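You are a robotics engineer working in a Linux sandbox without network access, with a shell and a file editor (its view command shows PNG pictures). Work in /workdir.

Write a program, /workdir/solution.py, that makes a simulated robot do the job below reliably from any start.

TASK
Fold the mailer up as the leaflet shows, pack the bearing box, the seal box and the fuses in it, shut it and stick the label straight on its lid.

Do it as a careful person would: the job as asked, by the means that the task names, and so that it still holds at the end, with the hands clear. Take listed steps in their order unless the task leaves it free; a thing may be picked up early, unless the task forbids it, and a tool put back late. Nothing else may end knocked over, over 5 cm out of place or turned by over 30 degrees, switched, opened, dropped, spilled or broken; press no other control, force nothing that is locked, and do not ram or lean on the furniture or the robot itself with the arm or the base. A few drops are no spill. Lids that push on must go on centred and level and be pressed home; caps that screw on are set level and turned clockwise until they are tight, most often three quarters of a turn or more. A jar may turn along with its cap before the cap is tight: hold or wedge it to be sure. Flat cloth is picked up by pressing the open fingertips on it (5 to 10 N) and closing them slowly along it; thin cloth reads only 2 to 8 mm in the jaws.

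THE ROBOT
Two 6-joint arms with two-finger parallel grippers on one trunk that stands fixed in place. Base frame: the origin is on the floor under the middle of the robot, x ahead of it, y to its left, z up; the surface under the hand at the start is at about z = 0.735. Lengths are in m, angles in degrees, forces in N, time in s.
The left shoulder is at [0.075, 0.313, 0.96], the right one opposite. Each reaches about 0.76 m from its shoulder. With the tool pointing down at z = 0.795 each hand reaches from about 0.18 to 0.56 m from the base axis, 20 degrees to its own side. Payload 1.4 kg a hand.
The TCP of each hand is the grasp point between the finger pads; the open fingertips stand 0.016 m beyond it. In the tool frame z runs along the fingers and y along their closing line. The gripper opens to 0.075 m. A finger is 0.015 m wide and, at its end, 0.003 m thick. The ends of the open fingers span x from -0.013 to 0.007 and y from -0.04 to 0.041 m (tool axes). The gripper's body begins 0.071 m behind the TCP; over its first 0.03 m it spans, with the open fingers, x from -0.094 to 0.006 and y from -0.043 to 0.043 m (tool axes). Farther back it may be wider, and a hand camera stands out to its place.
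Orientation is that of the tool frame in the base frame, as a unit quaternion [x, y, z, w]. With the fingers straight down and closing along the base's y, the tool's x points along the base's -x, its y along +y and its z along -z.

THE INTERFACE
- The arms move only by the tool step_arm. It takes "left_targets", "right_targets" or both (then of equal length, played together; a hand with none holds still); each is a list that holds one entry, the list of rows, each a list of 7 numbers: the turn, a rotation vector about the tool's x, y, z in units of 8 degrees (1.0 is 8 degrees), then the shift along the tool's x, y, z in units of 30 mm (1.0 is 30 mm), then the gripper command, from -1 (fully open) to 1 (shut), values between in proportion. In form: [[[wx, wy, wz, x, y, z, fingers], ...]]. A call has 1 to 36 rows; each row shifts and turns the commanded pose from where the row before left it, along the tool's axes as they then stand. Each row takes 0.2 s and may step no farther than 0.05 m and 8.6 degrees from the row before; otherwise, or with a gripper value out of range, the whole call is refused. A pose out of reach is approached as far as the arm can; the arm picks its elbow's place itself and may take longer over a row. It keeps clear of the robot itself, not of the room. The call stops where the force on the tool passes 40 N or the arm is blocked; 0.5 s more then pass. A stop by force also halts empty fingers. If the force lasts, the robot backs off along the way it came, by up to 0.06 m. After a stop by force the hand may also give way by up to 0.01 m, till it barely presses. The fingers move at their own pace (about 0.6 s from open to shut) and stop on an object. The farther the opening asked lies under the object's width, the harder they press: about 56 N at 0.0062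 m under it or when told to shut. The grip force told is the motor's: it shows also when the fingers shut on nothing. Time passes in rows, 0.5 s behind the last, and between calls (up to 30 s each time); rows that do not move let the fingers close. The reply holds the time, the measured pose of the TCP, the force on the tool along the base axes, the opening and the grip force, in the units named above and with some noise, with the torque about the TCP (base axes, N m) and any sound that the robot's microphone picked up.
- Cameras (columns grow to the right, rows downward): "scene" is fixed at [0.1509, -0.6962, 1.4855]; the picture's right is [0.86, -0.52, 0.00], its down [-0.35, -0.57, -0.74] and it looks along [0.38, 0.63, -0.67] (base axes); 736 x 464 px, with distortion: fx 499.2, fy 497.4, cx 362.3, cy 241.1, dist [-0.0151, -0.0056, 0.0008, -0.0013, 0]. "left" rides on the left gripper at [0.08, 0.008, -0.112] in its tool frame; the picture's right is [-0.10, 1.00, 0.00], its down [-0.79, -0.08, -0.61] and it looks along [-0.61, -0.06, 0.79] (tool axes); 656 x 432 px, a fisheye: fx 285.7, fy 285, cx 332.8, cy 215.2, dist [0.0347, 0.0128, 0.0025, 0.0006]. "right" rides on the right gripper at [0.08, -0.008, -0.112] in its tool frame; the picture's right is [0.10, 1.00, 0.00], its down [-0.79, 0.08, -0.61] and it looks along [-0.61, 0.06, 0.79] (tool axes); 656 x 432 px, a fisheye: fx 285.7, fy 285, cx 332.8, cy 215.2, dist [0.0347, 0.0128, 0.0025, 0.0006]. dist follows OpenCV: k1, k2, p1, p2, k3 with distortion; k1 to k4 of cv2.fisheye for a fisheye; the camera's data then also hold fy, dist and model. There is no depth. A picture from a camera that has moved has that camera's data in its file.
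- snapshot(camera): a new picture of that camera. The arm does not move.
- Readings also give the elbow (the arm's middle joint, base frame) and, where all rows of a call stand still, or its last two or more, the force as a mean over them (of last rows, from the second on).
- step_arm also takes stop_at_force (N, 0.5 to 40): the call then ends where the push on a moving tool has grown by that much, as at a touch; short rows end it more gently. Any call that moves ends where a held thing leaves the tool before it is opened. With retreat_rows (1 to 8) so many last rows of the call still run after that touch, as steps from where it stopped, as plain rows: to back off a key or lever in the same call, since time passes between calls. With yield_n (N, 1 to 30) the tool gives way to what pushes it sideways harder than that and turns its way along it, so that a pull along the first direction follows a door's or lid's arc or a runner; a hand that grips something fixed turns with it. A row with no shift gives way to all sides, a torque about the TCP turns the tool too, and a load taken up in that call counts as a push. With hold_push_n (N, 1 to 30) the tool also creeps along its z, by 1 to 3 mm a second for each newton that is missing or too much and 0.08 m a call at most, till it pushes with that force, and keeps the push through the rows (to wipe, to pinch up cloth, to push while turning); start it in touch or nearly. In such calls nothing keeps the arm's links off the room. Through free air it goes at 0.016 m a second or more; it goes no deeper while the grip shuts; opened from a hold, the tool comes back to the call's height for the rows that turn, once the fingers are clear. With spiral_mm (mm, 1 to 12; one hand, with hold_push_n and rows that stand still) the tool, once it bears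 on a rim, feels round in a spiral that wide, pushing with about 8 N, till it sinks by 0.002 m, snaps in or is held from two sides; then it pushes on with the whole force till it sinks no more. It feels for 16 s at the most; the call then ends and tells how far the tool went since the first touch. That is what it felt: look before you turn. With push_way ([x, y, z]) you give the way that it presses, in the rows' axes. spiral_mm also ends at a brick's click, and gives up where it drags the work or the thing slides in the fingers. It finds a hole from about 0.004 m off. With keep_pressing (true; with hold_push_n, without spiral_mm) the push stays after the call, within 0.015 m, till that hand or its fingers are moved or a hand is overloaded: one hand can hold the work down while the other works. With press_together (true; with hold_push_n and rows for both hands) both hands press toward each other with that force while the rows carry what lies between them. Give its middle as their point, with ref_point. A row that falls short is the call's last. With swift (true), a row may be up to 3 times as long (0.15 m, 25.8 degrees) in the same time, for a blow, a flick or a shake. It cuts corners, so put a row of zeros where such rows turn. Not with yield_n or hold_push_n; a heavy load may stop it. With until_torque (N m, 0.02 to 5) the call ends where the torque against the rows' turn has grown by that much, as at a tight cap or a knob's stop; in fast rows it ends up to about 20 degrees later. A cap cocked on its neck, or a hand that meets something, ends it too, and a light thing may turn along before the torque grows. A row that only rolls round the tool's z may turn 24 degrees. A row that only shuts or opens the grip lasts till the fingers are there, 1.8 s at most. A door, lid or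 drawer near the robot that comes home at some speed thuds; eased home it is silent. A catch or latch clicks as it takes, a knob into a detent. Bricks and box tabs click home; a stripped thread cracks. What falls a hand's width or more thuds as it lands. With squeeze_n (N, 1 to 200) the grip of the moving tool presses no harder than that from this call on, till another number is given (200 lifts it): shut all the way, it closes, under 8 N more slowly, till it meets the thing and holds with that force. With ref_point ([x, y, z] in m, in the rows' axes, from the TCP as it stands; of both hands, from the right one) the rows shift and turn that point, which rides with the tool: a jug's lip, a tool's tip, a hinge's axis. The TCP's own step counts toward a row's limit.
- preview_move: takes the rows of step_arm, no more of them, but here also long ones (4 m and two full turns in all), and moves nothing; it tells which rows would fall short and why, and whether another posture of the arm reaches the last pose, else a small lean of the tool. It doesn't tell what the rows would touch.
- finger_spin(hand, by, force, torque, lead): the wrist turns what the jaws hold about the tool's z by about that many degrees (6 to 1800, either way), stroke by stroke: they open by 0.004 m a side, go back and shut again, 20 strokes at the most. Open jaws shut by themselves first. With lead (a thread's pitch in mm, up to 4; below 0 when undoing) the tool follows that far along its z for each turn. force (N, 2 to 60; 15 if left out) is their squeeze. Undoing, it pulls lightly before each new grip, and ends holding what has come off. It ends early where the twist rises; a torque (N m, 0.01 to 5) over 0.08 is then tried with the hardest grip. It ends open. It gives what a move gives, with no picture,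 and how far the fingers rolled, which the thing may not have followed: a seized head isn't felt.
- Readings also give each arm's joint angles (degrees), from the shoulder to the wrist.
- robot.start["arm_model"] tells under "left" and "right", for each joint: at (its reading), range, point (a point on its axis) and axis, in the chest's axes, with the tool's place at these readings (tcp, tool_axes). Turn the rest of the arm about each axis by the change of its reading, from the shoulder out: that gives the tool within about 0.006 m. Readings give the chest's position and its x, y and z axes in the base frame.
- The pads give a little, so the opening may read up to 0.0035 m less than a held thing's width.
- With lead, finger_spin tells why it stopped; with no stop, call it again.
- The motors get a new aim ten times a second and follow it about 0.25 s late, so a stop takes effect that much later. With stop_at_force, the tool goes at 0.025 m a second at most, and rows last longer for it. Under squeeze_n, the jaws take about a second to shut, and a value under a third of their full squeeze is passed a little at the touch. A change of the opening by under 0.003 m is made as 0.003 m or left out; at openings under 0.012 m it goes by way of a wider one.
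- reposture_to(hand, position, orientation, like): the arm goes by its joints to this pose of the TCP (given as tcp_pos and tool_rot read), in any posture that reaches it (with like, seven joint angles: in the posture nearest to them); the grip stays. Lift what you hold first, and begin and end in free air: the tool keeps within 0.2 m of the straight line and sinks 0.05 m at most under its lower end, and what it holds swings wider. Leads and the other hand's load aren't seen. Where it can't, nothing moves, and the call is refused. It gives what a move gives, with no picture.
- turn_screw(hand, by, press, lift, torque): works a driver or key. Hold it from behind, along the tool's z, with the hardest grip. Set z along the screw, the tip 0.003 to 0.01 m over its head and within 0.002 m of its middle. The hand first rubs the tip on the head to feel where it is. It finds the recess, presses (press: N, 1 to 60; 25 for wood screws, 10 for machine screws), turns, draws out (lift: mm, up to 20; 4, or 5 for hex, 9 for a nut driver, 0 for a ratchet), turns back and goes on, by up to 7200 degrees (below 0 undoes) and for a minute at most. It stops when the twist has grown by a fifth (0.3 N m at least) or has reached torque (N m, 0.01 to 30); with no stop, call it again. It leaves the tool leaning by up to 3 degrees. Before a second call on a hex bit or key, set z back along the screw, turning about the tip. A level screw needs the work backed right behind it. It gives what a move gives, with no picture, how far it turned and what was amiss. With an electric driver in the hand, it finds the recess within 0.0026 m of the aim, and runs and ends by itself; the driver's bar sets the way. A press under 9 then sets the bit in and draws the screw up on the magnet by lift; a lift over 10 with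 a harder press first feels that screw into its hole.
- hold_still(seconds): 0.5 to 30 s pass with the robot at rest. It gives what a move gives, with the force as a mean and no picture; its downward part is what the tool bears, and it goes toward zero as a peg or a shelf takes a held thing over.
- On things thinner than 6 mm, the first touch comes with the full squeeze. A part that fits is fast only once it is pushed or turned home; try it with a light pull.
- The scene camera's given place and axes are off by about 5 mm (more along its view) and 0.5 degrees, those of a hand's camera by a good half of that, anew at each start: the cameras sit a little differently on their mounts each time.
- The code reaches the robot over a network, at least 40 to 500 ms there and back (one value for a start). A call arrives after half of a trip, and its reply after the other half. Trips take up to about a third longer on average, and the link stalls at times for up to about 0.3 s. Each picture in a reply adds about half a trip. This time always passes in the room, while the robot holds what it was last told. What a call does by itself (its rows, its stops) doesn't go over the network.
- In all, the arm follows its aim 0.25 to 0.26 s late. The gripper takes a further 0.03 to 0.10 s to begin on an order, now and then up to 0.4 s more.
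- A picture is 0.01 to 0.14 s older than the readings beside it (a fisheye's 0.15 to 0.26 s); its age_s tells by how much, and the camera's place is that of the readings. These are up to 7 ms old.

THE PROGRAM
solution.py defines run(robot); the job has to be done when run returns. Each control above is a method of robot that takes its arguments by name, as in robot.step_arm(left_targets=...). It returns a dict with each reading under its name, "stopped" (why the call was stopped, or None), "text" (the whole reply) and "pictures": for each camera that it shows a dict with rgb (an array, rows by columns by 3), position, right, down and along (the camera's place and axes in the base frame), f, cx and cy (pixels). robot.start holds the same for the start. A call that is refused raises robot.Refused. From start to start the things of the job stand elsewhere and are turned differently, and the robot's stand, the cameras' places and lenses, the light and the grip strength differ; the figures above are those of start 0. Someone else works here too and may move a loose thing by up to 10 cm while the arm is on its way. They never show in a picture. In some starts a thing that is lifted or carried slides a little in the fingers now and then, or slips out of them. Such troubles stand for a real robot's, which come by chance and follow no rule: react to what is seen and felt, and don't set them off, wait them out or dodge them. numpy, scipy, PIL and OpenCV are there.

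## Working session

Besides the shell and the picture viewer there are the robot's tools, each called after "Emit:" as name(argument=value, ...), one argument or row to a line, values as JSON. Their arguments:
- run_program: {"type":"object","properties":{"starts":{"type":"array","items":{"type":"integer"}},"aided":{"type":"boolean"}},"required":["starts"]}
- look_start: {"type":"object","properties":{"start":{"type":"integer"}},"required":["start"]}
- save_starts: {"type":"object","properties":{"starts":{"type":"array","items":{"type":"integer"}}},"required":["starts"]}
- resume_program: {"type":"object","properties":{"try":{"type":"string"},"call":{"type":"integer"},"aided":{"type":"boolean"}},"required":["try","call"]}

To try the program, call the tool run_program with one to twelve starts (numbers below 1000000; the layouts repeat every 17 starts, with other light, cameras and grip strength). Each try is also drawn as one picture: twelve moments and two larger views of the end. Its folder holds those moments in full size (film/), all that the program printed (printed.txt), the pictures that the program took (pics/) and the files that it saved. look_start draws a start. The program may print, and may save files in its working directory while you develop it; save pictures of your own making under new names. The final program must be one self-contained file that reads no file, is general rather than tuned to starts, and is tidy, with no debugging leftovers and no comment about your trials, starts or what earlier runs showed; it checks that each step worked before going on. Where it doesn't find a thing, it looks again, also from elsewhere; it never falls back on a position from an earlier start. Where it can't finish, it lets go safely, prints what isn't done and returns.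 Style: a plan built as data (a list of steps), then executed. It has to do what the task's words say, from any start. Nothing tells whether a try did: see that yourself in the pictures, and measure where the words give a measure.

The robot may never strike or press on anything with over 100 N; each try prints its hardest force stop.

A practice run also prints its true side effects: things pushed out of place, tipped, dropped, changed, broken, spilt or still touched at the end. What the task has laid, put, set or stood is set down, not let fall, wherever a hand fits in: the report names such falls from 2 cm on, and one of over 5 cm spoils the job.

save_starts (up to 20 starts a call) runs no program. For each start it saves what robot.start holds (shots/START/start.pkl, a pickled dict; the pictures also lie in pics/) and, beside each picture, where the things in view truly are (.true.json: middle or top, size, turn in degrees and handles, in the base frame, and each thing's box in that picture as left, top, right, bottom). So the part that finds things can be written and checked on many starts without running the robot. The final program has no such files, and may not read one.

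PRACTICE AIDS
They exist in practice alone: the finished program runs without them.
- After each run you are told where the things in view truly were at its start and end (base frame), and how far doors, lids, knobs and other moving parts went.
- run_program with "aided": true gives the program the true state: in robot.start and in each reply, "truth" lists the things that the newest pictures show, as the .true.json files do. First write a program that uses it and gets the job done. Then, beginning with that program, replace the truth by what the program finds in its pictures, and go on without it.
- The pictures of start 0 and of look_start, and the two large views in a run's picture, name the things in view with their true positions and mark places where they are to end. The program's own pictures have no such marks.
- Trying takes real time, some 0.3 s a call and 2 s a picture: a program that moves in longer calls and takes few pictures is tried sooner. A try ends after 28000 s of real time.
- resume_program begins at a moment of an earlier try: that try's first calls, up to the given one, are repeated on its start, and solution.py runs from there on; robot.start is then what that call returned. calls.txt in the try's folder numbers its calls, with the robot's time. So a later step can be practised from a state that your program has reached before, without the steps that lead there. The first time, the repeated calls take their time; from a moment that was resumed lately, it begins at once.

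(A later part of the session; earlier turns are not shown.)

```bash
cd /workdir && cat src/i_card.py | tail -n +331; cat src/k_plan.py
```

```text
    lift_off(bench, "left")
    push_ear_round(bench, "left", 30)
    lower_back_wall(bench, way)


def crease_back_wall(bench):
    lower_back_wall(bench, raise_back_wall(bench, 88, 54))


def front_ear_grip(hand):
    return grip_on(hand, hand + " front ear", [-26.5, 89.85, 31.5])


def fold_front_ear(bench, hand):
    """The wrist cannot turn square to the straight ear, so the ear is bent a little as the jaws close."""
    grip, least, top = front_ear_grip(hand), 32, 157

    def at(angle, wall=89):
        place, turn = (grip.on(bench.mailer.folded({grip.panel: a, "front wall": wall})).pose for a in (angle, max(angle, least)))
        return Aim(pose(turn[:3, :3], place[:3, 3]), 0)

    hold_down(bench, OTHER[hand], [-8, -SIDE[hand] * 120, CARD], 13, out=25, back=15)
    begin, wall = bench.mailer.folds[grip.panel], max(bench.mailer.folds["front wall"], 83)
    arrive(bench, hand, at(begin, wall).opened(50).drawn_back(45))
    close_on_card(bench, hand, at(begin, wall).opened(50), at(max(begin, least)).opened(30))
    bench.lead(hand, *map(at, arc(max(begin, least), top)), pace=7)
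    bench.lead(hand, *map(at, arc(top, 88)), pace=7)
    bench.expect({grip.panel: 81, "front wall": 86})
    let_go(bench, hand, 20)
    lift_off(bench, OTHER[hand])


def crease_side(bench, hand):
    """Tips the mailer onto its side panel, which bends the outer crease and no other."""
    grip = front_ear_grip(hand)
    take_hold(bench, grip, folds={grip.panel: 90, "front wall": 89})
    edge, held = bench.mailer.frame @ shift(0, SIDE[hand] * 93.3, 0), bench.hands.aims[hand].pose

    def tipped(angle):
        turn = shift(0, 0, min(angle / 5, 2)) @ pose(rot_x(-SIDE[hand] * angle))
        return Aim(edge @ turn @ inverse(edge) @ held, 0, -UP * min(angle / 20, 1))

    bench.lead(hand, *map(tipped, arc(0, 42, 4.9)))
    bench.lead(hand, *map(tipped, arc(42, 0, 4.9)))
    bench.expect({hand + " outer wall": 16, grip.panel: 81, "front wall": 85})
    let_go(bench, hand, 20)


def roll_side(bench, hand):
    """Lifts the side panel, rolls it over the ears and squeezes it home between the jaws."""
    def at(v, z, out, opening=0, outward=0, up=0, pad=-1):
        side = SIDE[hand]
        return bench.aim(tool(hand, out=out, back=27), [-15, side * v, z], opening, [0, side * outward, up], side * pad)

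    arrive(bench, hand, at(228, 45, 35))
    bench.lead(hand, at(228, 30, 35), at(222, 10, 35))
    braced(bench, hand, [at(204, 10, 35), at(192, 45, 35, 0, -0.5, 1), at(165, 80, 30, 0, -1, 1), at(128, 102, 20, 0, -1.5, 0.5)], 6)
    braced(bench, hand, [at(90, 108, 12, 20, -2, 0), at(70, 104, 10, 40, -2.5, -2), at(52, 88, 10, 60, -1, -2), at(42, 62, 10, 70, 0, -3)])
    braced(bench, hand, [at(48, 40, 10, 70, 1.5, -2.5), at(62, 26, 8, 60, 2, -1.5), at(74, 20, 5, 40, 2.5, -1)])
    braced(bench, hand, [at(90, 20, 2, 0, 0, -3, 0)] * 5)
    bench.lead(hand, *[at(90, 17, 2, 0, 0, -10, 0)] * 5, squeeze=9)
    bench.lead(hand, *[at(90, 17, 2, 0, 0, -20, 0)] * 5, squeeze=9)
    bench.lead(hand, at(90, 17, 2, 0, 0, 0, 0))
    bench.expect(side_wall(hand))
    bench.lead(hand, *[at(90, 20, 2, 40, pad=0)] * 3, at(90, 20, 2, 40, pad=0).drawn_back(30).moved(50 * UP), pace=10)
    let_go(bench, OTHER[hand])


def roll_left_side(bench):
    raise_back_wall(bench, 91, 56, press=12, ear=78)
    roll_side(bench, "left")


def roll_right_side(bench):
    take_hold(bench, grip_on("left", "base", [5, 90, 34], back=42))
    bear_down(bench, "left", 10)
    roll_side(bench, "right")


def bend_wing(bench, hand):
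    grip, top, rest = grip_on(hand, hand + " lid wing", [56.5, 113, 130], yaw=90, out=45), 105, 56
    take_hold(bench, grip, 50)
    for begin, end in ((bench.mailer.folds[grip.panel], top), (top, rest)):
        bench.lead(hand, *[grip.on(bench.mailer.folded({grip.panel: angle})) for angle in arc(begin, end)], pace=7)
    bench.expect({grip.panel: rest})
    let_go(bench, hand, 20)


def fold_wing(bench, hand):
    """A wing stays square only once it has been squeezed flat onto the lid."""
    wing, R = hand + " lid wing", tool(hand, 90, 55, -3)
    hinge = Hinge(bench, wing, 178)

    def at(angle, push=0, opening=58, radius=36):
        return hinge.aim(R, angle, radius, CARD, opening, push, pad=-np.sign(R[0, 1]))

    hold_front_wall(bench, OTHER[hand], 12)
    if bench.mailer.folds[wing] < 45:
        bend_wing(bench, hand)
    begin = bench.mailer.folds[wing]
    bench.go(hand, at(begin - 24).drawn_back(25))
    bench.lead(hand, at(begin - 24), *[at(a, 3.4 * min(1, (a - begin) / 40)) for a in np.linspace(begin, 135, 9)])
    bench.lead(hand, at(150, 2, 32), *[at(172, 0, 0)] * 10, squeeze=25)
    bench.lead(hand, at(150, 1, 32), at(125, 1, 50), at(90))
    bench.lead(hand, at(108, 0.6), at(85), pace=2)
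    bench.lead(hand, at(70, 0, 66, 44), at(70, 0, 66, 44).drawn_back(30))
    bench.expect({wing: 95})
    let_go(bench, OTHER[hand])


def fold_tuck_flap(bench):
    """The other hand tips the box back meanwhile, which spares the folding hand part of the turn."""
    grip, top, rest, tilt = grip_on("right", "tuck flap", [56.5, 40, 197], yaw=90, out=50), 104, 56, 24
    hold_front_wall(bench, "left", 4)
    take_hold(bench, grip, 50)
    mailer, held = bench.mailer.folded({"back wall": 90, "lid": 0}), bench.hands.aims["left"].pose

    def play(rows, pace):
        frames = [mailer.frame @ shift(58, 0, 0) @ pose(rot_y(tipped)) @ shift(-58, 0, 0) for _, tipped, _ in rows]
        bench.hands.move(
            pace,
            right=[grip.on(mailer.placed(frame).folded({"tuck flap": angle})).pushing(frame[:3, :3] @ [1.8, 0, -3] * share)
                   for frame, (angle, _, share) in zip(frames, rows)],
            left=[Aim(frame @ inverse(mailer.frame) @ held, 0, -1.8 * share * frame[:3, 0]) for frame, (_, _, share) in zip(frames, rows)])

    play([(a, np.interp(a, [40, top - 10], [0, tilt]), min(a / 10, 1)) for a in arc(mailer.folds["tuck flap"], top)], 5)
    play([(rest + share * (top - rest), share * tilt, share) for share in arc(1, 0, 0.15)], 6)
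    bench.expect({"tuck flap": 52})
    let_go(bench, "right")
    let_go(bench, "left")


# Lid and flap angles, lean and opening of the hand, pushes on flap and lid, and where the fingertip bears on the flap.
SHUTTING = ((6, 85, 22, 56, 2.8, 0, 42), (6, 105, 22, 48, 4.4, 0, 38), (14, 112, 22, 37, 5.5, 2, 37),
            (30, 114, 28, 36, 6, 3.5, 37), (46, 114, 40, 36, 6, 3.8, 35), (58, 114, 48, 36, 6.5, 3.8, 34),
            (66, 112, 48, 36, 6.5, 3.8, 31), (70, 108, 48, 36, 6.5, 4.3, 30), (73, 105, 45, 36, 6, 5, 27))


def tuck_lid_in(bench):
    """With one pad on the lid and the other on the flap, leads the flap in behind the front wall."""
    hand, extra = "right", np.zeros(3)

    def panels(lid, flap):
        mailer = OPEN_BOX.placed(shift(3, 0, 0)).folded({"back wall": 91, "lid": lid, "tuck flap": flap})
        return mailer.panels["lid"], mailer.panels["tuck flap"]

    def at(lid, flap, back, opening, on_flap, on_lid, radius, off=CARD / 2):
        (lid, flap), R = panels(lid, flap), tool(hand, 90, 10, back)
        return bench.aim(R, carry(flap, [224.2 + radius, 25, -off]), opening, on_flap * flap[:3, 2] + on_lid * lid[:3, 2], 1)

    hold_down(bench, "left", [64, 45, 0], 14, out=54)
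    ajar = bench.mailer.folds["lid"]
    begin = ajar, bench.mailer.folds["tuck flap"], np.interp(ajar, [14, 58], [22, 48]), 60, 0, 0, 44
    bench.go(hand, at(*begin, off=24))
    bench.lead(hand, at(*begin))
    for row in np.maximum(SHUTTING, [*begin[:3], 0, 0, 0, 0]):
        aim, R = at(*row), (bench.mailer.frame @ panels(*row[:2])[0])[:3, :3]
        braced(bench, hand, [aim.pushing(aim.force + R @ extra)], share=0.3)
        extra += 0.8 * (R.T @ (bench.hands.state(hand).force - aim.force) - extra) * [0.5, 0, 1]
        bench.expect({"lid": row[0], "tuck flap": row[1]})
    for angle, back, opening, push in ((75, 34, 38, 5), (78, 30, 58, 5), (92, 30, 58, 8)):
        lid = panels(angle, 90)[0]
        bench.lead(hand, bench.aim(tool(hand, 90, 10, back), carry(lid, [202, 25, -CARD / 2]), opening, push * lid[:3, 2], -1), pace=4)
    bench.expect({"lid": 91, "tuck flap": 89})
    lift_off(bench, hand, 70)
    lift_off(bench, "left", 0)


def press_lid(bench):
    R = tool("right", back=8)
    arrive(bench, "right", bench.aim(R, [-38, 0, 120], 50))
    bench.lead("right", bench.aim(R, [-40, 0, 90], 50, -2 * UP), *[bench.aim(R, [-40, 0, 61], 50, -5 * UP)] * 4, pace=4)
    bench.lead("right", bench.aim(R, [-40, 0, 62], 50), bench.aim(R, [-40, 0, 110], 50), pace=8)
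    bench.expect({"lid": 91, "tuck flap": 89})


# ---------------------------------------------------------------- the plan

@dataclass
class Step:
    """An action, the folds that it must leave as (least, most) degrees, any further check, and the folds that it fixes for good."""
    name: str
    action: partial
    folds: dict = field(default_factory=dict)
    check: partial = None
    fixes: dict = field(default_factory=dict)
    tries: int = 4
    rehearsal: partial = None
    place: tuple = (370, -65)

    def is_done(self, bench):
        return (all(low <= bench.mailer.folds[name] <= high for name, (low, high) in self.folds.items())
                and (self.check is None or self.check(bench)))


BoxStep = partial(Step, place=(400, -50))
LIFTED, SQUARE = (11, 110), (68, 110)
PLAN = [
    Step("lift the front wall", partial(pinch_up, hand="right", crease="front wall", along=-45, width=58.2,
                                        lean={"yaw": 90}, press=24, squeeze=16), {"front wall": LIFTED}, tries=6),
    Step("fold the front wall up", sweep_front_wall, {"front wall": SQUARE}),
    Step("lift the right back ear", partial(pinch_up, hand="right", crease="right back ear", along=82, width=52.75,
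                                            lean={"back": 8}, press=16, squeeze=9), {"right back ear": LIFTED}, tries=6),
    Step("fold the right back ear in", fold_right_back_ear, {"right back ear": SQUARE}),
    Step("fold the left back ear in", fold_left_back_ear, {"back wall": LIFTED, "left back ear": SQUARE}),
    Step("fold the back wall up", crease_back_wall, {"back wall": (31, 110)}),
    *(Step(f"fold the {side} front ear in", partial(fold_front_ear, hand=side), {side + " front ear": SQUARE}) for side in HANDS),
    *(Step(f"crease the {side} side", partial(crease_side, hand=side), {side + " outer wall": LIFTED}) for side in HANDS[::-1]),
    BoxStep("lock the left side wall", roll_left_side, {"left outer wall": (78, 110)}, fixes=side_wall("left")),
    BoxStep("lock the right side wall", roll_right_side, {"right outer wall": (78, 110)},
            fixes={**side_wall("right"), "front wall": 89, "back wall": 89.5}),
    *(BoxStep("pack the " + name, partial(pack, name=name), check=partial(is_packed, name=name), tries=6,
           rehearsal=partial(reach_berth, name=name)) for name in ITEMS),
    *(BoxStep(f"fold the {side} lid wing", partial(fold_wing, hand=side), {side + " lid wing": (85, 125)},
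              fixes={side + " lid wing": 95}) for side in HANDS[::-1]),
    BoxStep("fold the tuck flap", fold_tuck_flap, {"tuck flap": (42, 110)}),
    BoxStep("tuck the lid in", tuck_lid_in, {"lid": (70, 110)}, fixes={"tuck flap": 90, "back wall": 91}),
    BoxStep("press the lid home", press_lid, {"lid": (87, 110)}),
    BoxStep("lay the label on the lid", stick_label, check=is_labelled, rehearsal=lay_label),
    BoxStep("press the label on", smooth_label, {"lid": (87, 110)}, is_labelled),
]


def back_off(bench):
    """Takes all push off the hands, opens them and draws them back."""
    hands = bench.hands
    for hand in HANDS:
        with suppress(Trouble):
            now = hands.state(hand).pushing(NO_FORCE)
            hands.arms[hand].load = NO_BALLS
            if Obstacles(bench.solids()).gaps(hand_balls(now.pose, now.opening)).min() < 25:
                opened = now.opened(min(now.opening + 16, FULL_OPENING))
                bench.lead(hand, now, opened, opened, opened.drawn_back(40).moved(10 * UP))


def carry_out(bench, step):
    for _ in range(step.tries):
        try:
            make_room(bench, step.rehearsal or step.action, step.place)
            step.action(bench)
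        except Trouble as trouble:
            print(f"{step.name}: {trouble}")
            back_off(bench)
        inspect(bench, step.folds)
        if step.is_done(bench):
            bench.mailer = bench.mailer.folded(step.fixes).doubting(step.fixes, 0.3)
            return
    raise Trouble(f"it did not work in {step.tries} tries")


def run(robot):
    bench, left = Bench(robot), list(PLAN)
    try:
        calibrate(bench)
        survey(bench)
        while left:
            carry_out(bench, left[0])
            del left[0]
    except Trouble as trouble:
        back_off(bench)
        print(f"Stopped, because {trouble}. Not done: {'; '.join(step.name for step in left)}.")
```

```bash
cd /workdir && cat src/h_sight.py; cat dev/harness.py; cat lg; cat mk.py
```

```text
# ---------------------------------------------------------------- looking

Shot = namedtuple("Shot", "name data angles mount")
Sighting = namedtuple("Sighting", "shot picture place weights")
SCENE_SPREAD = np.r_[np.radians([0.5] * 3), 5, 5, 10]
CAMERA_PLACE = np.array([80, 0, -128])
ARM_UNREST = np.r_[np.radians([0.06] * 3), [0.4] * 3]


def shoot(bench, name, reply=None):
    data, hands = (reply or bench.robot.snapshot(camera=name))["pictures"][name], bench.hands
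    if name not in HANDS:
        return Shot(name, data, None, given_camera(data))
    return Shot(name, data, hands.link_angles(name), inverse(hands.read_pose(name)) @ given_camera(data))


def true_camera(bench, shot):
    if shot.name not in HANDS:
        return shot.mount @ nudge(bench.scene_errors)
    arm = bench.hands.arms[shot.name]
    return arm.true_pose(shot.angles) @ shot.mount @ nudge(arm.errors[6:12])


def develop(bench, shot):
    hands = bench.hands
    balls = [arm_balls(hands.arms[hand], hands.link_angles(hand), hands.opening(hand)) for hand in HANDS]
    return Picture(shot.data, true_camera(bench, shot), np.vstack(balls))


def sight_blank(bench, shot, guess, reach, turn):
    """Where the camera stood as seen from the flat blank, or None if the picture does not show the blank well."""
    picture = develop(bench, shot)
    blank = search_thing([picture], replace(guess, doubts=guess.doubts * 1e-4), reach, turn, margin=14)
    fit = fit_thing([picture], blank, 40, LOOSE_CAMERA)
    if fit.share < 0.8 or fit.count < 90:
        return None
    spread = 2 * np.linalg.inv(fit.certainty[-7:, -7:])[:6, :6] + np.diag(ARM_UNREST ** 2)
    return Sighting(shot, picture, inverse(blank.frame) @ fit.cameras[0], np.linalg.cholesky(np.linalg.inv(spread)).T)


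def on_table(T):
    return pose(rot_z(heading(T)), [T[0, 3], T[1, 3], TABLE])


def varied_views(bench, hand, target, count):
    """Poses in which a hand sees the target, with postures as unlike as can be, in an order that is short to drive."""
    arm, obstacles, other, views = bench.hands.arms[hand], Obstacles(bench.solids()), bench.balls(OTHER[hand]), []
    for _ in range(1500):
        R = tool(hand, *bench.chance.uniform([-70, -10, -25], [150, 50, 45]))
        sight = bench.chance.uniform(220, 400) * unit(bench.chance.normal([-0.3, 0, 0.95], [0.08, 0.25, 0]))
        T = pose(R, target - R @ (sight + CAMERA_PLACE))
        if len(views) < 50 and obstacles.gaps(hand_balls(T, 0)).min() > 30:
            q, miss = bench.posture(hand, T, margin=8)
            if miss < 1 and obstacles.arm_gaps(arm, q, 0).min() > 30 and ball_gap(arm_balls(arm, q, 0), other) > 60:
                views.append((T, q))
    postures = np.array([bench.hands.angles[hand]] + [q for _, q in views])
    chosen, tour = set(spread_out(postures, count + 1)), [0]
    while len(tour) < len(chosen):
        tour.append(min(chosen - set(tour), key=lambda i: np.linalg.norm(postures[i] - postures[tour[-1]])))
    return [views[i - 1][0] for i in tour[1:]]


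def adjust_errors(bench, sightings):
    """Finds the errors of the arms and cameras and the blank's place; gives how badly each sighting agrees."""
    mean, spread = np.r_[ERROR_MEAN, ERROR_MEAN, np.zeros(9)], np.r_[ERROR_SPREAD, ERROR_SPREAD, SCENE_SPREAD, 20, 100, 100]
    guess, (left, right) = bench.mailer, bench.hands.arms.values()

    def misses(shares):
        left.errors, right.errors, bench.scene_errors, moved = np.split(mean + shares * spread, [18, 36, 42])
        bench.mailer = guess.changed(moved)
        return np.array([s.weights @ six_of(inverse(bench.mailer.frame @ s.place) @ true_camera(bench, s.shot))
                         for s in sightings])

    best = least_squares(lambda shares: np.append(misses(shares), shares), np.zeros(len(mean)), ftol=1e-3).x
    return np.linalg.norm(misses(best), axis=1)


def calibrate(bench):
    """Finds the flat blank and uses it as the target by which the errors of both arms are measured."""
    sightings = []

    def sight(name):
        reach, turn = (110, 20) if sightings else (400, 180)
        sighting = sight_blank(bench, shoot(bench, name), bench.mailer, reach, turn)
        if sighting and not sightings:
            bench.mailer = Mailer(on_table(sighting.picture.camera @ inverse(sighting.place)))
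        if sighting:
            sightings.append(sighting)

    rests = {hand: Aim(pose(tool(hand, out=15, back=5), carry(TABLE_MIDDLE, [-60, SIDE[hand] * 330, 230])), 0) for hand in HANDS}
    for hand in HANDS:
        bench.go(hand, rests[hand])
    for name in ("scene", *HANDS):
        sight(name)
    for hand in HANDS:
        for view in varied_views(bench, hand, carry(bench.mailer.frame, [50, 0, 0]), 8):
            bench.go(hand, Aim(view, 0))
            bench.hands.wait(0.5)
            sight(hand)
        bench.go(hand, rests[hand])
    while all(sum(s.shot.name == hand for s in sightings) >= 7 for hand in HANDS):
        misses = adjust_errors(bench, sightings)
        if misses.max() < 6:
            for sighting in sightings:
                sighting.picture.camera = true_camera(bench, sighting.shot)
            bench.pictures = [sighting.picture for sighting in sightings]
            return
        del sightings[misses.argmax()]
    raise Trouble("the pictures do not agree on where the blank lies")


def take_pictures(bench, *names):
    bench.pictures = [develop(bench, shoot(bench, name)) for name in names]
    return bench.pictures


def pictures_from_elsewhere(bench, hands, target):
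    pictures = []
    for hand in hands:
        for view in varied_views(bench, hand, target + [0, SIDE[hand] * 100 * (len(hands) - 1), 0], 4 // len(hands)):
            bench.go(hand, Aim(view, 0))
            bench.hands.wait(0.5)
            pictures += take_pictures(bench, hand)
        stand_by(bench, hand)
    return pictures + take_pictures(bench, "scene")


def nearer_hand(bench, thing):
    return "left" if thing.frame[1, 3] > bench.mailer.frame[1, 3] else "right"


def spot_piece(pictures, guess, reach, turn, others=None):
    margin = np.clip(min(guess.size[1], 120) / 10, 6, 12)
    return fit_thing(pictures, search_thing(pictures, guess, reach, turn, margin), margin, others=others)


def find_piece(bench, guess, reach, turn, least=0.7):
    """Looks for a piece in the newest pictures and, failing that, from other places."""
    pictures = bench.pictures
    for hands in (None, HANDS, ["left"], ["right"]):
        if hands:
            aside = [0, sum(SIDE[hand] for hand in hands) * reach / 2, 0]
            pictures = pictures_from_elsewhere(bench, hands, guess.frame[:3, 3] + aside)
        fit = spot_piece(pictures, guess, reach, turn)
        if fit.share > least and fit.count > 35:
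            bench.pieces[guess.name] = fit.thing
            return fit.thing
    raise Trouble(f"the {guess.name} is not to be found")


def find_label(bench):
    """The label's frame points from its free end to the feeder."""
    feeder = find_piece(bench, Piece(TABLE_MIDDLE, "feeder"), 560, 45, least=0.3)
    label = find_piece(bench, Piece(feeder.frame @ shift(0, 0, feeder.size[2]), "label"), 60, 90)
    if carry(inverse(label.frame), feeder.frame[:3, 3])[0] < 0:
        bench.pieces["label"] = label.placed(label.frame @ pose(rot_z(180)))
    bench.label_lean = label_lean(bench)


def find_table_edge(pictures):
    grid = level_grid(TABLE_MIDDLE, 70, 5)[:70]
    seen = sum(picture.sample(picture.clear * (brown(picture) < 0.6), grid) for picture in pictures).sum(1)
    green = sum(picture.sample(picture.clear * (picture.green > -0.04) * (picture.light > -0.6) * (brown(picture) < 0.3), grid)
                for picture in pictures).sum(1)
    return grid[np.cumsum(green / (seen + 1) - 0.5).argmin(), 0, 0] + 3


def survey(bench):
    """Finds all the other things on the table."""
    pictures = bench.pictures
    items = [find_piece(bench, Piece(TABLE_MIDDLE @ shift(0, 0, 9), name), 560, 90) for name in ITEMS]
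    find_piece(bench, Piece(on_table(items[1].frame), "board"), 130, 90, least=0.5)
    find_label(bench)
    find_piece(bench, Leaflet(TABLE_MIDDLE @ shift(320, 0, 0), "leaflet"), 260, 35, least=0.5)
    bench.table_edge, bench.unseen = find_table_edge(pictures), {}


def best_fold(pictures, mailer, crease):
    """The angle of a crease at which the edges of its panel show best."""
    paints = [mailer.paint(picture) for picture in pictures]

    def support(angle):
        total = -0.02 * abs(angle - mailer.folds[crease])
        for picture, paint in zip(pictures, paints):
            edges = visible_edges(mailer.folded({crease: angle}), picture.camera[:3, 3],
                                  [name for name in PANELS if hangs_on(name, crease)])
            if len(edges.points):
                offsets, _, in_view = edge_offsets(picture, paint, picture.camera, edges, 3.5)
                total += in_view @ (np.isfinite(offsets) - np.where(edges.outline, 0.5, 0.4))
        return total

    return max(np.arange(-20.0, 125, 4), key=support)


def see_mailer(pictures, mailer, creases):
    mailer = fit_thing(pictures, mailer).thing
    for crease in creases:
        mailer = mailer.folded({crease: best_fold(pictures, mailer, crease)})
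    return fit_thing(pictures, mailer, 12)


def stand_by(bench, hand):
    """Takes a hand to its side of the mailer, from where it sees the whole of it."""
    x, y = bench.mailer.frame[:2, 3]
    aim = Aim(pose(tool(hand, out=22, back=10), [np.clip(x - 25, 330, 380), y + SIDE[hand] * 265, TABLE + 175]), 0)
    if max(apart(aim.pose, bench.hands.aims[hand].pose)) > 20:
        bench.go(hand, aim)


def inspect(bench, creases=()):
    """Stands back and finds the mailer and its folds; those named may be anywhere."""
    for hand in sorted(HANDS, key=lambda hand: -bench.hands.aims[hand].pose[2, 3]):
        stand_by(bench, hand)
    pictures = take_pictures(bench, "scene", *HANDS)
    for attempt in range(3):
        fits = [see_mailer(pictures, bench.mailer, creases)]
        if fits[0].share < 0.8:
            fits.append(see_mailer(pictures, search_thing(pictures, bench.mailer, 160, 45), creases))
        fit = max(fits, key=lambda fit: fit.share)
        if fit.share < 0.75:
            loose = [name for name, doubt in zip(CREASES, fit.thing.doubts[3:]) if doubt > 1]
            fit = max(fit, see_mailer(pictures, fit.thing, loose), key=lambda fit: fit.share)
        if fit.share > 0.7 - 0.1 * attempt and fit.count > 100:
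            bench.mailer = fit.thing
            return
        pictures = pictures_from_elsewhere(bench, HANDS, bench.mailer.frame[:3, 3])
    raise Trouble("the mailer cannot be made out")


def arrive(bench, hand, aim):
    """Takes a hand close to the mailer and makes sure from there that the mailer is still in its place."""
    bench.go(hand, aim)
    bench.glance(hand)


def see_closely(bench, hand, piece):
    fit = fit_thing(take_pictures(bench, hand), replace(piece, doubts=np.array([4.0, 5, 5])), 9, others=bench.mailer.solids())
    if fit.count < 0.55 * fit.expected or fit.count < 10:
        raise Trouble(f"the {piece.name} has moved")
    return fit.thing


def support_under(bench, frame):
    """The frame, set on whatever lies under it."""
    solids = bench.solids()
    under = Obstacles({name: solids[name] for name in ("table", "board", "base")})
    return shift(0, 0, 100 - under.hits(frame[:3, 3] + 100 * UP, -UP[None])[1][0]) @ frame


def find_item(bench, name):
    """Finds an item wherever it is and on whichever face it lies."""
    guess = bench.pieces.get(name, Piece(TABLE_MIDDLE @ shift(0, 150, 0), name))
    length, width, height = KINDS[name].size
    pictures, others = take_pictures(bench, "scene", *HANDS), bench.mailer.solids()
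    for hands in (None, [nearer_hand(bench, guess)], HANDS):
        if hands:
            pictures = pictures_from_elsewhere(bench, hands, guess.frame[:3, 3])
        for reach in (24, 480):
            frame = support_under(bench, search_thing(pictures, guess, reach, 90, 6).frame)
            fit = max((spot_piece(pictures, Piece(frame, name, size), 18, 90, others)
                       for size in {(length, width, height), (length, height, width), (width, height, length)}), key=lambda fit: fit.share)
            if fit.share > 0.65 and fit.count > 20:
                bench.pieces[name] = fit.thing
                return fit.thing
    raise Trouble(f"the {name} is not to be found")


# ======== dev harness (never part of the final file)
import pickle, time, traceback, builtins, base64
np.set_printoptions(precision=1,suppress=True,linewidth=200)
LOG=open('log.txt','w'); REC=dict(states={},pics=[],looks=[],calls=[])
def print(*a): builtins.print(*a,file=LOG); LOG.flush()
def short(n): return ''.join(w[0] for w in n.split())
def iv(v): return ','.join('%.0f'%(x+0.001) for x in v).replace('-0,','0,')
class Spy:
    def __init__(s,robot): s.robot=robot; s.start=robot.start; s.Refused=robot.Refused; s.calls=0; s.th={}; s.seen={}; s.note(robot.start); s.time=0
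    def note(s,r):
        for t in r.get('truth',[]): s.th[t['name']]=t; s.seen[t['name']]=s.calls
    def fresh(s,n=0): return {k:t for k,t in s.th.items() if s.seen[k]>=s.calls-n}
    def __getattr__(s,name):
        def call(**kw):
            s.calls+=1; r=getattr(s.robot,name)(**kw); s.note(r)
            if name!='snapshot':
                s.time=r.get('time',0)
                for l in r['text'].split('\n'):
                    if not l.startswith(('time','left_','right_','chest','left joints','right joints','left force','right force','stops so far')): print(f' >>[{s.calls}]',l[:130].replace('; the commanded pose is now the measured one',''))
            return r
        return call
def true_frame(t,a=90): return pose(rot_z(t['yaw']+a),1000*np.array(t['centre']))
def versus(b,n,tol=4):
    th=b.robot.fresh(n); o=''
    if 'mailer' in th:
        D=inverse(b.mailer.frame)@true_frame(th['mailer']); e=[*D[:2,3],heading(D)]
        if max(abs(e[0]),abs(e[1]),2*abs(e[2]))>tol*0.7 or th['mailer']['tilt']>1: o+=f" M{iv(e)}"+f" t{th['mailer']['tilt']}"*(th['mailer']['tilt']>1)
    return o+''.join(f" {short(k[7:])}={t['now']:.0f}({b.mailer.folds[k[7:]]:.0f})" for k,t in th.items() if 'now' in t and k[7:] in CREASES and abs(t['now']-b.mailer.folds[k[7:]])>tol)
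def plain(t): return type(t).__name__,{k:v for k,v in vars(t).items() if k!='panels'}
def state_of(b): return dict(errors={h:a.errors for h,a in b.hands.arms.items()},mailer=plain(b.mailer),pieces={n:plain(p) for n,p in b.pieces.items()},call=b.robot.calls,
    hands={k:getattr(b.hands,k).copy() for k in ('command','angles','heading')},aims={h:tuple(a) for h,a in b.hands.aims.items()},
    rest={k:v for k,v in vars(b).items() if k not in ('robot','hands','mailer','pieces','pictures','chance')})
def restore(b,S):
    mk=lambda p:globals()[p[0]](**p[1]); b.robot.calls=S['call']
    for h in HANDS: b.hands.arms[h].errors=S['errors'][h]; b.hands.take_readings(h)
    b.mailer=mk(S['mailer']); b.pieces={n:mk(p) for n,p in S['pieces'].items()}; vars(b).update(S['rest'])
def wrap(name,after,owner=None):
    f=getattr(owner,name) if owner else globals()[name]
    def g(*a,**k):
        before=state_of(B) if name in LOOKS else None
        try: r=f(*a,**k)
        except Trouble as e: r=e
        if before: REC['looks'].append(dict(before,name=name,args=[x for x in a[1:] if isinstance(x,(str,dict,list))],end=B.robot.calls,truth=B.robot.fresh(B.robot.calls-before['call']-1)))
        after(r,*a,**k)
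        if isinstance(r,Trouble): raise r
        return r
    setattr(owner,name,g) if owner else globals().update({name:g})
LOOKS=('inspect','glance','find_item','see_closely','is_labelled')
def said(tag,n):
    def after(r,*a,**k):
        o=versus(B,n)
        if o or isinstance(r,Trouble): print(f'  {tag}[{B.robot.calls}]{o}')
    return after
def piece_vs(p):
    t=B.robot.th.get(p.name)
    if not t: return ' ?'
    D=inverse(p.frame)@true_frame(t,0); e=[*D[:2,3],D[2,3]-p.size[2]/2,(heading(D)+45)%90-45]
    return f' {short(p.name)}:{iv(e)}'+f" t{t['tilt']}"*(t['tilt']>3) if max(map(abs,e))>2.5 or t['tilt']>3 else ''
def saw(r,*a,**k):
    o=' FAIL' if isinstance(r,Trouble) else piece_vs(r)
    if o: print(f'  saw[{B.robot.calls}]{o}')
def played(r,H,tracks,**k):
    M=inverse(B.mailer.frame); o=f'    [{B.robot.calls}]'
    for h in tracks:
        n=H.state(h); o+=f" {h[0]}{iv(carry(M,n.point))} d{iv(M[:3,:3]@(n.point-H.aims[h].point))} F{iv(M[:3,:3]@n.force)} w{n.opening:.1f}"
    th=B.robot.fresh(); f=[x.name for x in traceback.extract_stack() if x.name not in ('g','played','move','lead','swing','braced')][-1]
    print(o,f+versus(B,0))
def hook():
    wrap('inspect',said('insp',2)); wrap('glance',said('glance',0),Bench); wrap('find_item',saw); wrap('see_closely',saw); wrap('play',played,Hands)
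    wrap('develop',lambda p,b,shot:REC['pics'].append(dict(call=b.robot.calls,name=shot.name,camera=p.camera,angles=shot.angles,mount=shot.mount,balls=np.float32(np.vstack([arm_balls(b.hands.arms[h],b.hands.link_angles(h),b.hands.opening(h)) for h in HANDS])))))
def where(b,n):
    t=b.robot.th.get(n); m=b.robot.th.get('mailer')
    if not t or not m: return ''
    D=inverse(true_frame(m))@true_frame(t); return f" {short(n)}@{iv([*D[:3,3],(heading(D)+90)%180-90])} t{t['tilt']}"
def run(robot):
    global B; B=b=Bench(Spy(robot)); hook(); k=first=globals().get('FIRST',0)
    try:
        if 'STATE' in globals(): restore(b,pickle.loads(base64.b64decode(STATE)))
        else:
            calibrate(b); o=versus(b,99,1); survey(b); print(f'# survey[{b.robot.calls}]{o} edge {b.table_edge:.0f}'+''.join(piece_vs(p) for n,p in b.pieces.items() if n in (*ITEMS,'label')))
        for k,step in list(enumerate(PLAN))[first:globals().get('LAST',99)+1]:
            REC['states'][k]=state_of(b); print(f'-{k}')
            carry_out(b,step); th=b.robot.th
            print(f"#{k}[{b.robot.calls}] @{iv([*b.mailer.frame[:2,3],heading(b.mailer.frame)])}",*[f"{short(n)}={th.get('mailer '+n,{}).get('now',-99):.0f}" for n in step.folds],''.join(where(b,n) for n in (*ITEMS,'label') if n in step.name))
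        k='all'
    except Trouble as e: print('# STOPPED',e)
    except Exception: print('# CRASH',traceback.format_exc()[-700:])
    REC['states']['end']=state_of(b); pickle.dump(REC,open('rec.pkl','wb')); builtins.print('reached',k,'cpu %.0f'%time.process_time())
#!/bin/bash
# lg run [step]: summary of a run's log, or the full log of a step
f=$(ls -d /workdir/runs/$1*)/log.txt
if [ -z "$2" ]; then echo "== $(basename $(dirname $f))"; grep -v '^    \|^-' $f | tr '\n' ' ' | tr -s ' ' | cut -c1-${W:-3000}; echo; else sed -n "/^-$2\$/,/^#/p" $f | cut -c3-${W:-200}; fi
# mk.py [final] [last=N] [run step]: builds solution.py (with harness unless final); prints the call to resume from
import sys,glob,pickle,base64
A=sys.argv[1:]; s=''.join(open(f).read() for f in sorted(glob.glob('/workdir/src/*.py')))
if 'final' not in A:
    s+=open('/workdir/dev/harness.py').read()+''.join(f'\nLAST={a[5:]}' for a in A if a.startswith('last=')); A=[a for a in A if '=' not in a]
    if A:
        d=glob.glob(f'/workdir/runs/{A[0]}*')[0]; S=pickle.load(open(d+'/rec.pkl','rb'))['states'][int(A[1]) if len(A)<3 else A[2]]
        s+=f'\nFIRST={A[1]}\nSTATE={base64.b64encode(pickle.dumps(S))!r}\n'; print(d.split('/')[-1],S['call'])
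open('/workdir/solution.py','w').write(s+'\n'*('final' not in sys.argv)); compile(s,'s','exec')
```

```bash
cd /workdir && cat src/j_pack.py; ls runs | tail -8; for s in 1 3; do W=2500 ./lg 065_start$s; done
```

```text
# ---------------------------------------------------------------- packing

# Where each item goes with its long side across the box, and how the hand must lean to fit between wall and lid.
Berth = namedtuple("Berth", "u v back out")
BERTHS = {"bearing box": Berth(4, 37, 42, -9), "seal box": Berth(23, -27, 48, 3), "fuses": Berth(-21, -33, 27, 6)}
Hold = namedtuple("Hold", "hand pose width lean")


def best_hold(bench, item, lean, deviations, turns):
    """The easiest hold on an item at about this lean, or None."""
    obstacles, rated = Obstacles(bench.solids(item.name)), []
    for hand, turn, deviation in product(HANDS, turns, deviations):
        R = tool(hand, back=lean + deviation)
        hold = Hold(hand, pose(rot_z(turn)) @ pose(R, [7 * R[0, 2], 0, 3 + tip_drop(R)]), item.size[turn % 180 == 0], lean + deviation)
        aim = Aim(item.frame @ hold.pose, FULL_OPENING)
        rating = min(bench.ease(hand, aim, obstacles), bench.ease(hand, aim.drawn_back(25).moved(30 * UP), obstacles), 9)
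        if rating > 1:
            rated.append((rating - 0.4 * abs(deviation) - 0.5 * (hand == "right"), hold))
    return max(rated, key=lambda pair: pair[0], default=(0, None))[1]


def pick_up(bench, item, hold):
    hand, hands = hold.hand, bench.hands
    bench.go(hand, Aim(item.frame @ hold.pose, FULL_OPENING).drawn_back(25).moved(30 * UP))
    aim = Aim(see_closely(bench, hand, item).frame @ hold.pose, FULL_OPENING)
    bench.lead(hand, aim.drawn_back(15).moved(18 * UP), aim, aim)
    bench.lead(hand, aim.opened(hold.width - 10), *[aim.opened(0)] * 3, pace=8, squeeze=30)
    if abs(hands.opening(hand) - hold.width) > 6:
        raise Trouble(f"the {item.name} does not sit in the jaws")
    radius = min(item.size) / 2
    corners = np.array(list(product((-1, 1), repeat=3))) * (np.divide(item.size, 2) - 0.6 * radius) + item.size[2] / 2 * UP
    hands.arms[hand].load = np.column_stack([carry(inverse(hold.pose), corners), np.full(8, radius)])
    del bench.pieces[item.name]
    bench.lead(hand, aim.opened(0).moved(15 * UP), aim.opened(0).drawn_back(15).moved(30 * UP))


def set_down(bench, item, hold, R, point, entry):
    """Lowers an item from the entry to a point of its support, with the hand turned as R, and lets go of it there."""
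    hand, turn = hold.hand, R @ hold.pose[:3, :3].T
    centre = pose(turn, point + np.abs(turn[2]) @ item.size / 2 * UP)
    aim = Aim(centre @ shift(0, 0, -item.size[2] / 2) @ hold.pose, 0)
    bench.go(hand, aim.moved(entry))
    weight = bench.hands.state(hand).force
    if abs(bench.hands.opening(hand) - hold.width) > 6:
        raise Trouble(f"the {item.name} has slipped out")
    bench.hands.arms[hand].load = NO_BALLS
    bench.pieces[item.name] = item.placed(pose(rot_z(heading(centre)), point))
    bench.lead(hand, aim.moved(entry).pushing(weight), aim.moved(0.4 * entry * [0.6, 0.6, 1]).pushing(weight), aim.pushing(weight), aim)
    opened = aim.opened(min(hold.width + 7, FULL_OPENING))
    bench.lead(hand, aim.opened(hold.width - 8), pace=60)
    bench.lead(hand, *[opened] * 3, opened.moved(0.4 * entry * [0.6, 0.2, 1]), opened.moved(entry))


def bring_nearer(bench, item):
    """Moves an item that cannot be taken as its berth needs to a free place where it can."""
    hold = best_hold(bench, item, 30, range(-30, 27, 4), (0, 90, 180, 270))
    if not hold:
        raise Trouble(f"no hand can take the {item.name}")
    obstacles, side = Obstacles(bench.solids(item.name, "table")), SIDE[hold.hand]
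    places = np.array([(x, side * y, TABLE, 55) for x in range(430, 520, 20) for y in range(140, 460, 20)])
    place = max(places, key=lambda ball: min(obstacles.gaps(ball[None]).min(), 20) - 0.02 * np.hypot(ball[0] - 470, abs(ball[1]) - 280))
    pick_up(bench, item, hold)
    set_down(bench, item, hold, tool(hold.hand, back=min(hold.lean, 44)), place[:3], 40 * UP)


def berth_in(frame, name):
    """How the hand is turned at an item's berth, the middle of the berth, and the step from there to its entry."""
    u, v, back, out = BERTHS[name]
    return frame[:3, :3] @ rot_x(-out) @ rot_y(-back) @ DOWN, carry(frame, [u, v, CARD]), frame[:3, :3] @ [-11 - 0.4 * u, -0.3 * v, 72]


def reach_berth(bench, name):
    R, point, entry = berth_in(bench.mailer.frame, name)
    bench.lead("left", Aim(pose(R, point + entry + [-10, 0, 25]), 60), Aim(pose(R, point + 10 * UP), 60))


def pack(bench, name):
    item = find_item(bench, name)
    hold = best_hold(bench, item, BERTHS[name].back, (0, -5, 5, -10, 10), (90, 270) if item.size[0] > item.size[1] else (0, 90, 180, 270))
    if not hold:
        return bring_nearer(bench, item)
    pick_up(bench, item, hold)
    bench.glance("scene", OTHER[hold.hand])
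    set_down(bench, item, hold, *berth_in(bench.mailer.frame, name))


def is_packed(bench, name):
    u, v, _ = carry(inverse(bench.mailer.frame), find_item(bench, name).frame[:3, 3])
    if abs(u) < 42 and abs(v) < 70:
        del bench.pieces[name]
    return name not in bench.pieces


# ---------------------------------------------------------------- labelling

LABEL_PLACE = shift(-1, -20, 60)


def label_lean(bench):
    """How the right hand is turned to the label so that it reaches it well."""
    obstacles, frame = Obstacles(ROBOT_SOLIDS), bench.pieces["label"].frame

    def rating(lean):
        aim = aim_in(frame, tool("right", -90, *lean), [-28, 0, 3], 30)
        return (min(9, *(bench.ease("right", a, obstacles) for a in (aim, aim.drawn_back(30), aim.moved(80 * UP))))
                - 0.15 * np.hypot(0.5 * (lean[0] - 15), lean[1] - 50))

    return tool("right", -90, *max(product(range(0, 31, 5), range(38, 58, 2)), key=rating))


def peel_label(bench):
    """Takes the label by its free end and peels it off upward."""
    def at(x, z, opening=0):
        return aim_in(bench.pieces["label"].frame, bench.label_lean, [x, 0, z], opening)

    bench.go("right", at(-28, 3, 30).drawn_back(30))
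    bench.pieces["label"] = see_closely(bench, "right", bench.pieces["label"])
    bench.lead("right", at(-28, 3, 30).drawn_back(22), at(-28, 2, 30), pace=4)
    bench.lead("right", *[at(-27, 7)] * 4, at(-21, 23), at(-14, 45), at(-14, 80), pace=3, squeeze=200)


def lay_label(bench):
    """Lays the label on the lid, where the other hand holds it while the jaws come off its glue."""
    def at(x, z, opening=0):
        return aim_in(bench.mailer.frame @ LABEL_PLACE, bench.label_lean, [x, 0, z], opening)

    bench.go("right", at(-12, 85))
    bench.glance("scene", *HANDS)
    bench.lead("right", at(-12, 70), at(-12, 44), at(-21, 23), at(-26, 10), pace=3)
    hold_down(bench, "left", carry(LABEL_PLACE, [13, 0, 1]), 15, out=45)
    bench.lead("right", *[at(-26, 12, 16)] * 5, at(-75, 12, 16), at(-70, 50, 24), pace=3)
    lift_off(bench, "left")


def stick_label(bench):
    peel_label(bench)
    lay_label(bench)


def smooth_label(bench):
    frame, R, way = bench.mailer.frame @ LABEL_PLACE, tool("right", back=5), []
    for x in (-8, -20, -33, 5, 19, 33):
        spot = aim_in(frame, R, [x, 0, 0], 26)
        way += [spot.moved(20 * UP), spot, *[spot.pushing(-9 * UP)] * 2, spot, spot.moved(20 * UP)]
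    arrive(bench, "right", way[0])
    bench.lead("right", *way)


def is_labelled(bench):
    place = bench.mailer.frame @ LABEL_PLACE
    fit = spot_piece(bench.pictures, Piece(place, "label"), 50, 30)
    return fit.share > 0.6 and abs(heading(inverse(place) @ fit.thing.frame)) < 6
061_start0
062_start0
063_start0
064_start0
065_start1
065_start3
065_start4
065_start8
== 065_start1
# survey[55] M-5,-1,-1 edge 183 bb:-6,-3,0,-1 sb:-5,-3,0,-0 f:-6,-2,0,-1 l:-6,1,0,-1 glance[57] M-4,-2,-1 glance[59] M-5,0,-1 insp[66] M-4,-3,-0 glance[68] M-4,-3,-0 insp[78] M-4,-2,-0 glance[80] M-4,-2,-0 >>[84] stopped in row 1 (right hand): the force on the tool passed its limit at 40 N (the readings are from after the stop); the commande lift the front wall: stopped in row 1 (right hand): the force on the tool passed its limit at 40 N (the readings are from after the stop); the commanded pose is now the measured one insp[89] M-4,-3,-0 glance[91] M-4,-2,-1 >>[94] stopped in row 3 (right hand): the force on the tool passed its limit at 40 N (the readings are from after the stop); the commande lift the front wall: stopped in row 3 (right hand): the force on the tool passed its limit at 40 N (the readings are from after the stop); the commanded pose is now the measured one insp[99] M-5,-2,-0 glance[101] M-4,-2,-0 >>[105] stopped in row 1 (right hand): the force on the tool passed its limit at 40 N (the readings are from after the stop); the commande lift the front wall: stopped in row 1 (right hand): the force on the tool passed its limit at 40 N (the readings are from after the stop); the commanded pose is now the measured one insp[110] M-5,-3,0 glance[112] M-4,-3,0 >>[116] stopped in row 1 (right hand): the force on the tool passed its limit at 40 N (the readings are from after the stop);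 the commande lift the front wall: stopped in row 1 (right hand): the force on the tool passed its limit at 40 N (the readings are from after the stop); the commanded pose is now the measured one insp[121] M-4,-2,-0 glance[123] M-4,-2,-1 insp[133] M-5,-2,-0 #0[133] @346,-94,-7 fw=24 glance[135] M-4,-2,-0 glance[137] M-4,-2,-0 insp[143] M-5,-3,0 glance[147] M-5,-3,0 insp[164] M-5,-2,0 #1[164] @362,-67,-4 fw=86 glance[166] M-4,-1,-0 insp[176] M-4,-3,-0 #2[176] @359,-68,-3 rbe=14 glance[180] M-5,-3,-1 insp[189] M-4,-2,0 #3[189] @360,-68,-2 rbe=92 glance[193] M-4,0,-0 glance[198] M-6,-3,-0 insp[208] M-5,-1,0 #4[208] @356,-67,-3 bw=28 lbe=90 glance[210] M-5,-1,-0 insp[218] M-5,-2,0 #5[218] @358,-64,-5 bw=37 glance[222] M-5,-1,0 insp[232] M-5,-1,0 #6[232] @359,-57,-4 lfe=81 glance[236] M-4,-2,0 insp[246] M-6,-1,0 #7[246] @361,-59,-3 rfe=79 glance[248] M-5,-2,-0 insp[256] M-4,-1,0 #8[256] @355,-55,-1 row=17 glance[258] M-4,-2,0 insp[266] M-4,-2,0 #9[266] @353,-59,-3 low=15 glance[268] M-4,-2,0 insp[276] M-5,-2,-0 glance[278] M-6,-2,-1 glance[282] M-9,4,-4 t2 row=4(20) rbe=74(78

== 065_start3
# survey[55] M12,2,1 edge 168 bb:8,1,0,0 sb:8,4,0,-0 f:9,4,0,0 l:14,3,0,0 glance[57] M12,1,1 glance[59] M12,2,1 insp[65] M11,3,1 glance[67] M11,4,1 >>[70] right hand out of reach, approached as far as the arm can: row 4 (row 4: the arm would meet the robot's body; short by 0.012 m and lift the front wall: a place was out of reach >>[71] stopped in row 6 (right hand): the arm was blocked (hand on something outside) insp[75] M12,3,1 glance[77] M12,3,1 >>[80] right hand out of reach, approached as far as the arm can: row 3 (row 3: the arm would meet the robot's body; short by 0.008 m and lift the front wall: a place was out of reach >>[81] stopped in row 3 (right hand): the force on the tool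 passed its limit at 40 N (the readings are from after the stop); the commande insp[85] M11,4,-0 glance[87] M12,4,-0 lfe=0(-6) lbe=0(-4) glance[89] M12,4,-0 insp[95] M11,4,0 glance[97] M12,3,0 lfe=0(-5) glance[99] M12,4,0 insp[105] M11,4,1 glance[107] M12,4,1 lfe=0(-6) lbe=0(-5) glance[109] M12,4,1 insp[115] M11,4,1 lbe=0(-4) glance[117] M11,4,1 >>[120] right hand out of reach, approached as far as the arm can: row 3 (row 3: the arm would meet the robot's body; short by 0.008 m and lift the front wall: a place was out of reach >>[121] stopped in row 3 (right hand): the force on the tool passed its limit at 40 N (the readings are from after the stop); the commande insp[125] M11,4,1 glance[127] M12,3,1 lfe=0(-4) lbe=0(-4) glance[129] M11,4,1 insp[135] M11,4,-0 glance[137] M12,5,0 >>[140] right hand out of reach, approached as far as the arm can: row 4 (row 4: the arm would meet the robot's body; short by 0.01 m and lift the front wall: a place was out of reach >>[141] stopped in row 3 (right hand): the force on the tool passed its limit at 40 N (the readings are from after the stop); the commande insp[145] M11,4,-0 glance[147] M12,4,0 glance[149] M11,5,0 insp[155] M11,4,0 glance[157] M11,3,0 lfe=0(-4) glance[159] M12,4,0 insp[165] M11,4,0 glance[167] M11,5,1 >>[168] right hand out of reach, approached as far as the arm can: row 11 (row 11: the arm would meet the robot's body; short by 0.005 m a lift the front wall: a place was out of reach insp[173] M12,3,0 glance[175] M13,4,0 >>[176] right hand out of reach, approached as far as the arm can: row 9 (row 9: the arm would meet the robot's body; short by 0.004 m and lift the front wall: a place was out of reach insp[181] M11,4,0 # STOPPED it did not work in 6 tries 
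```

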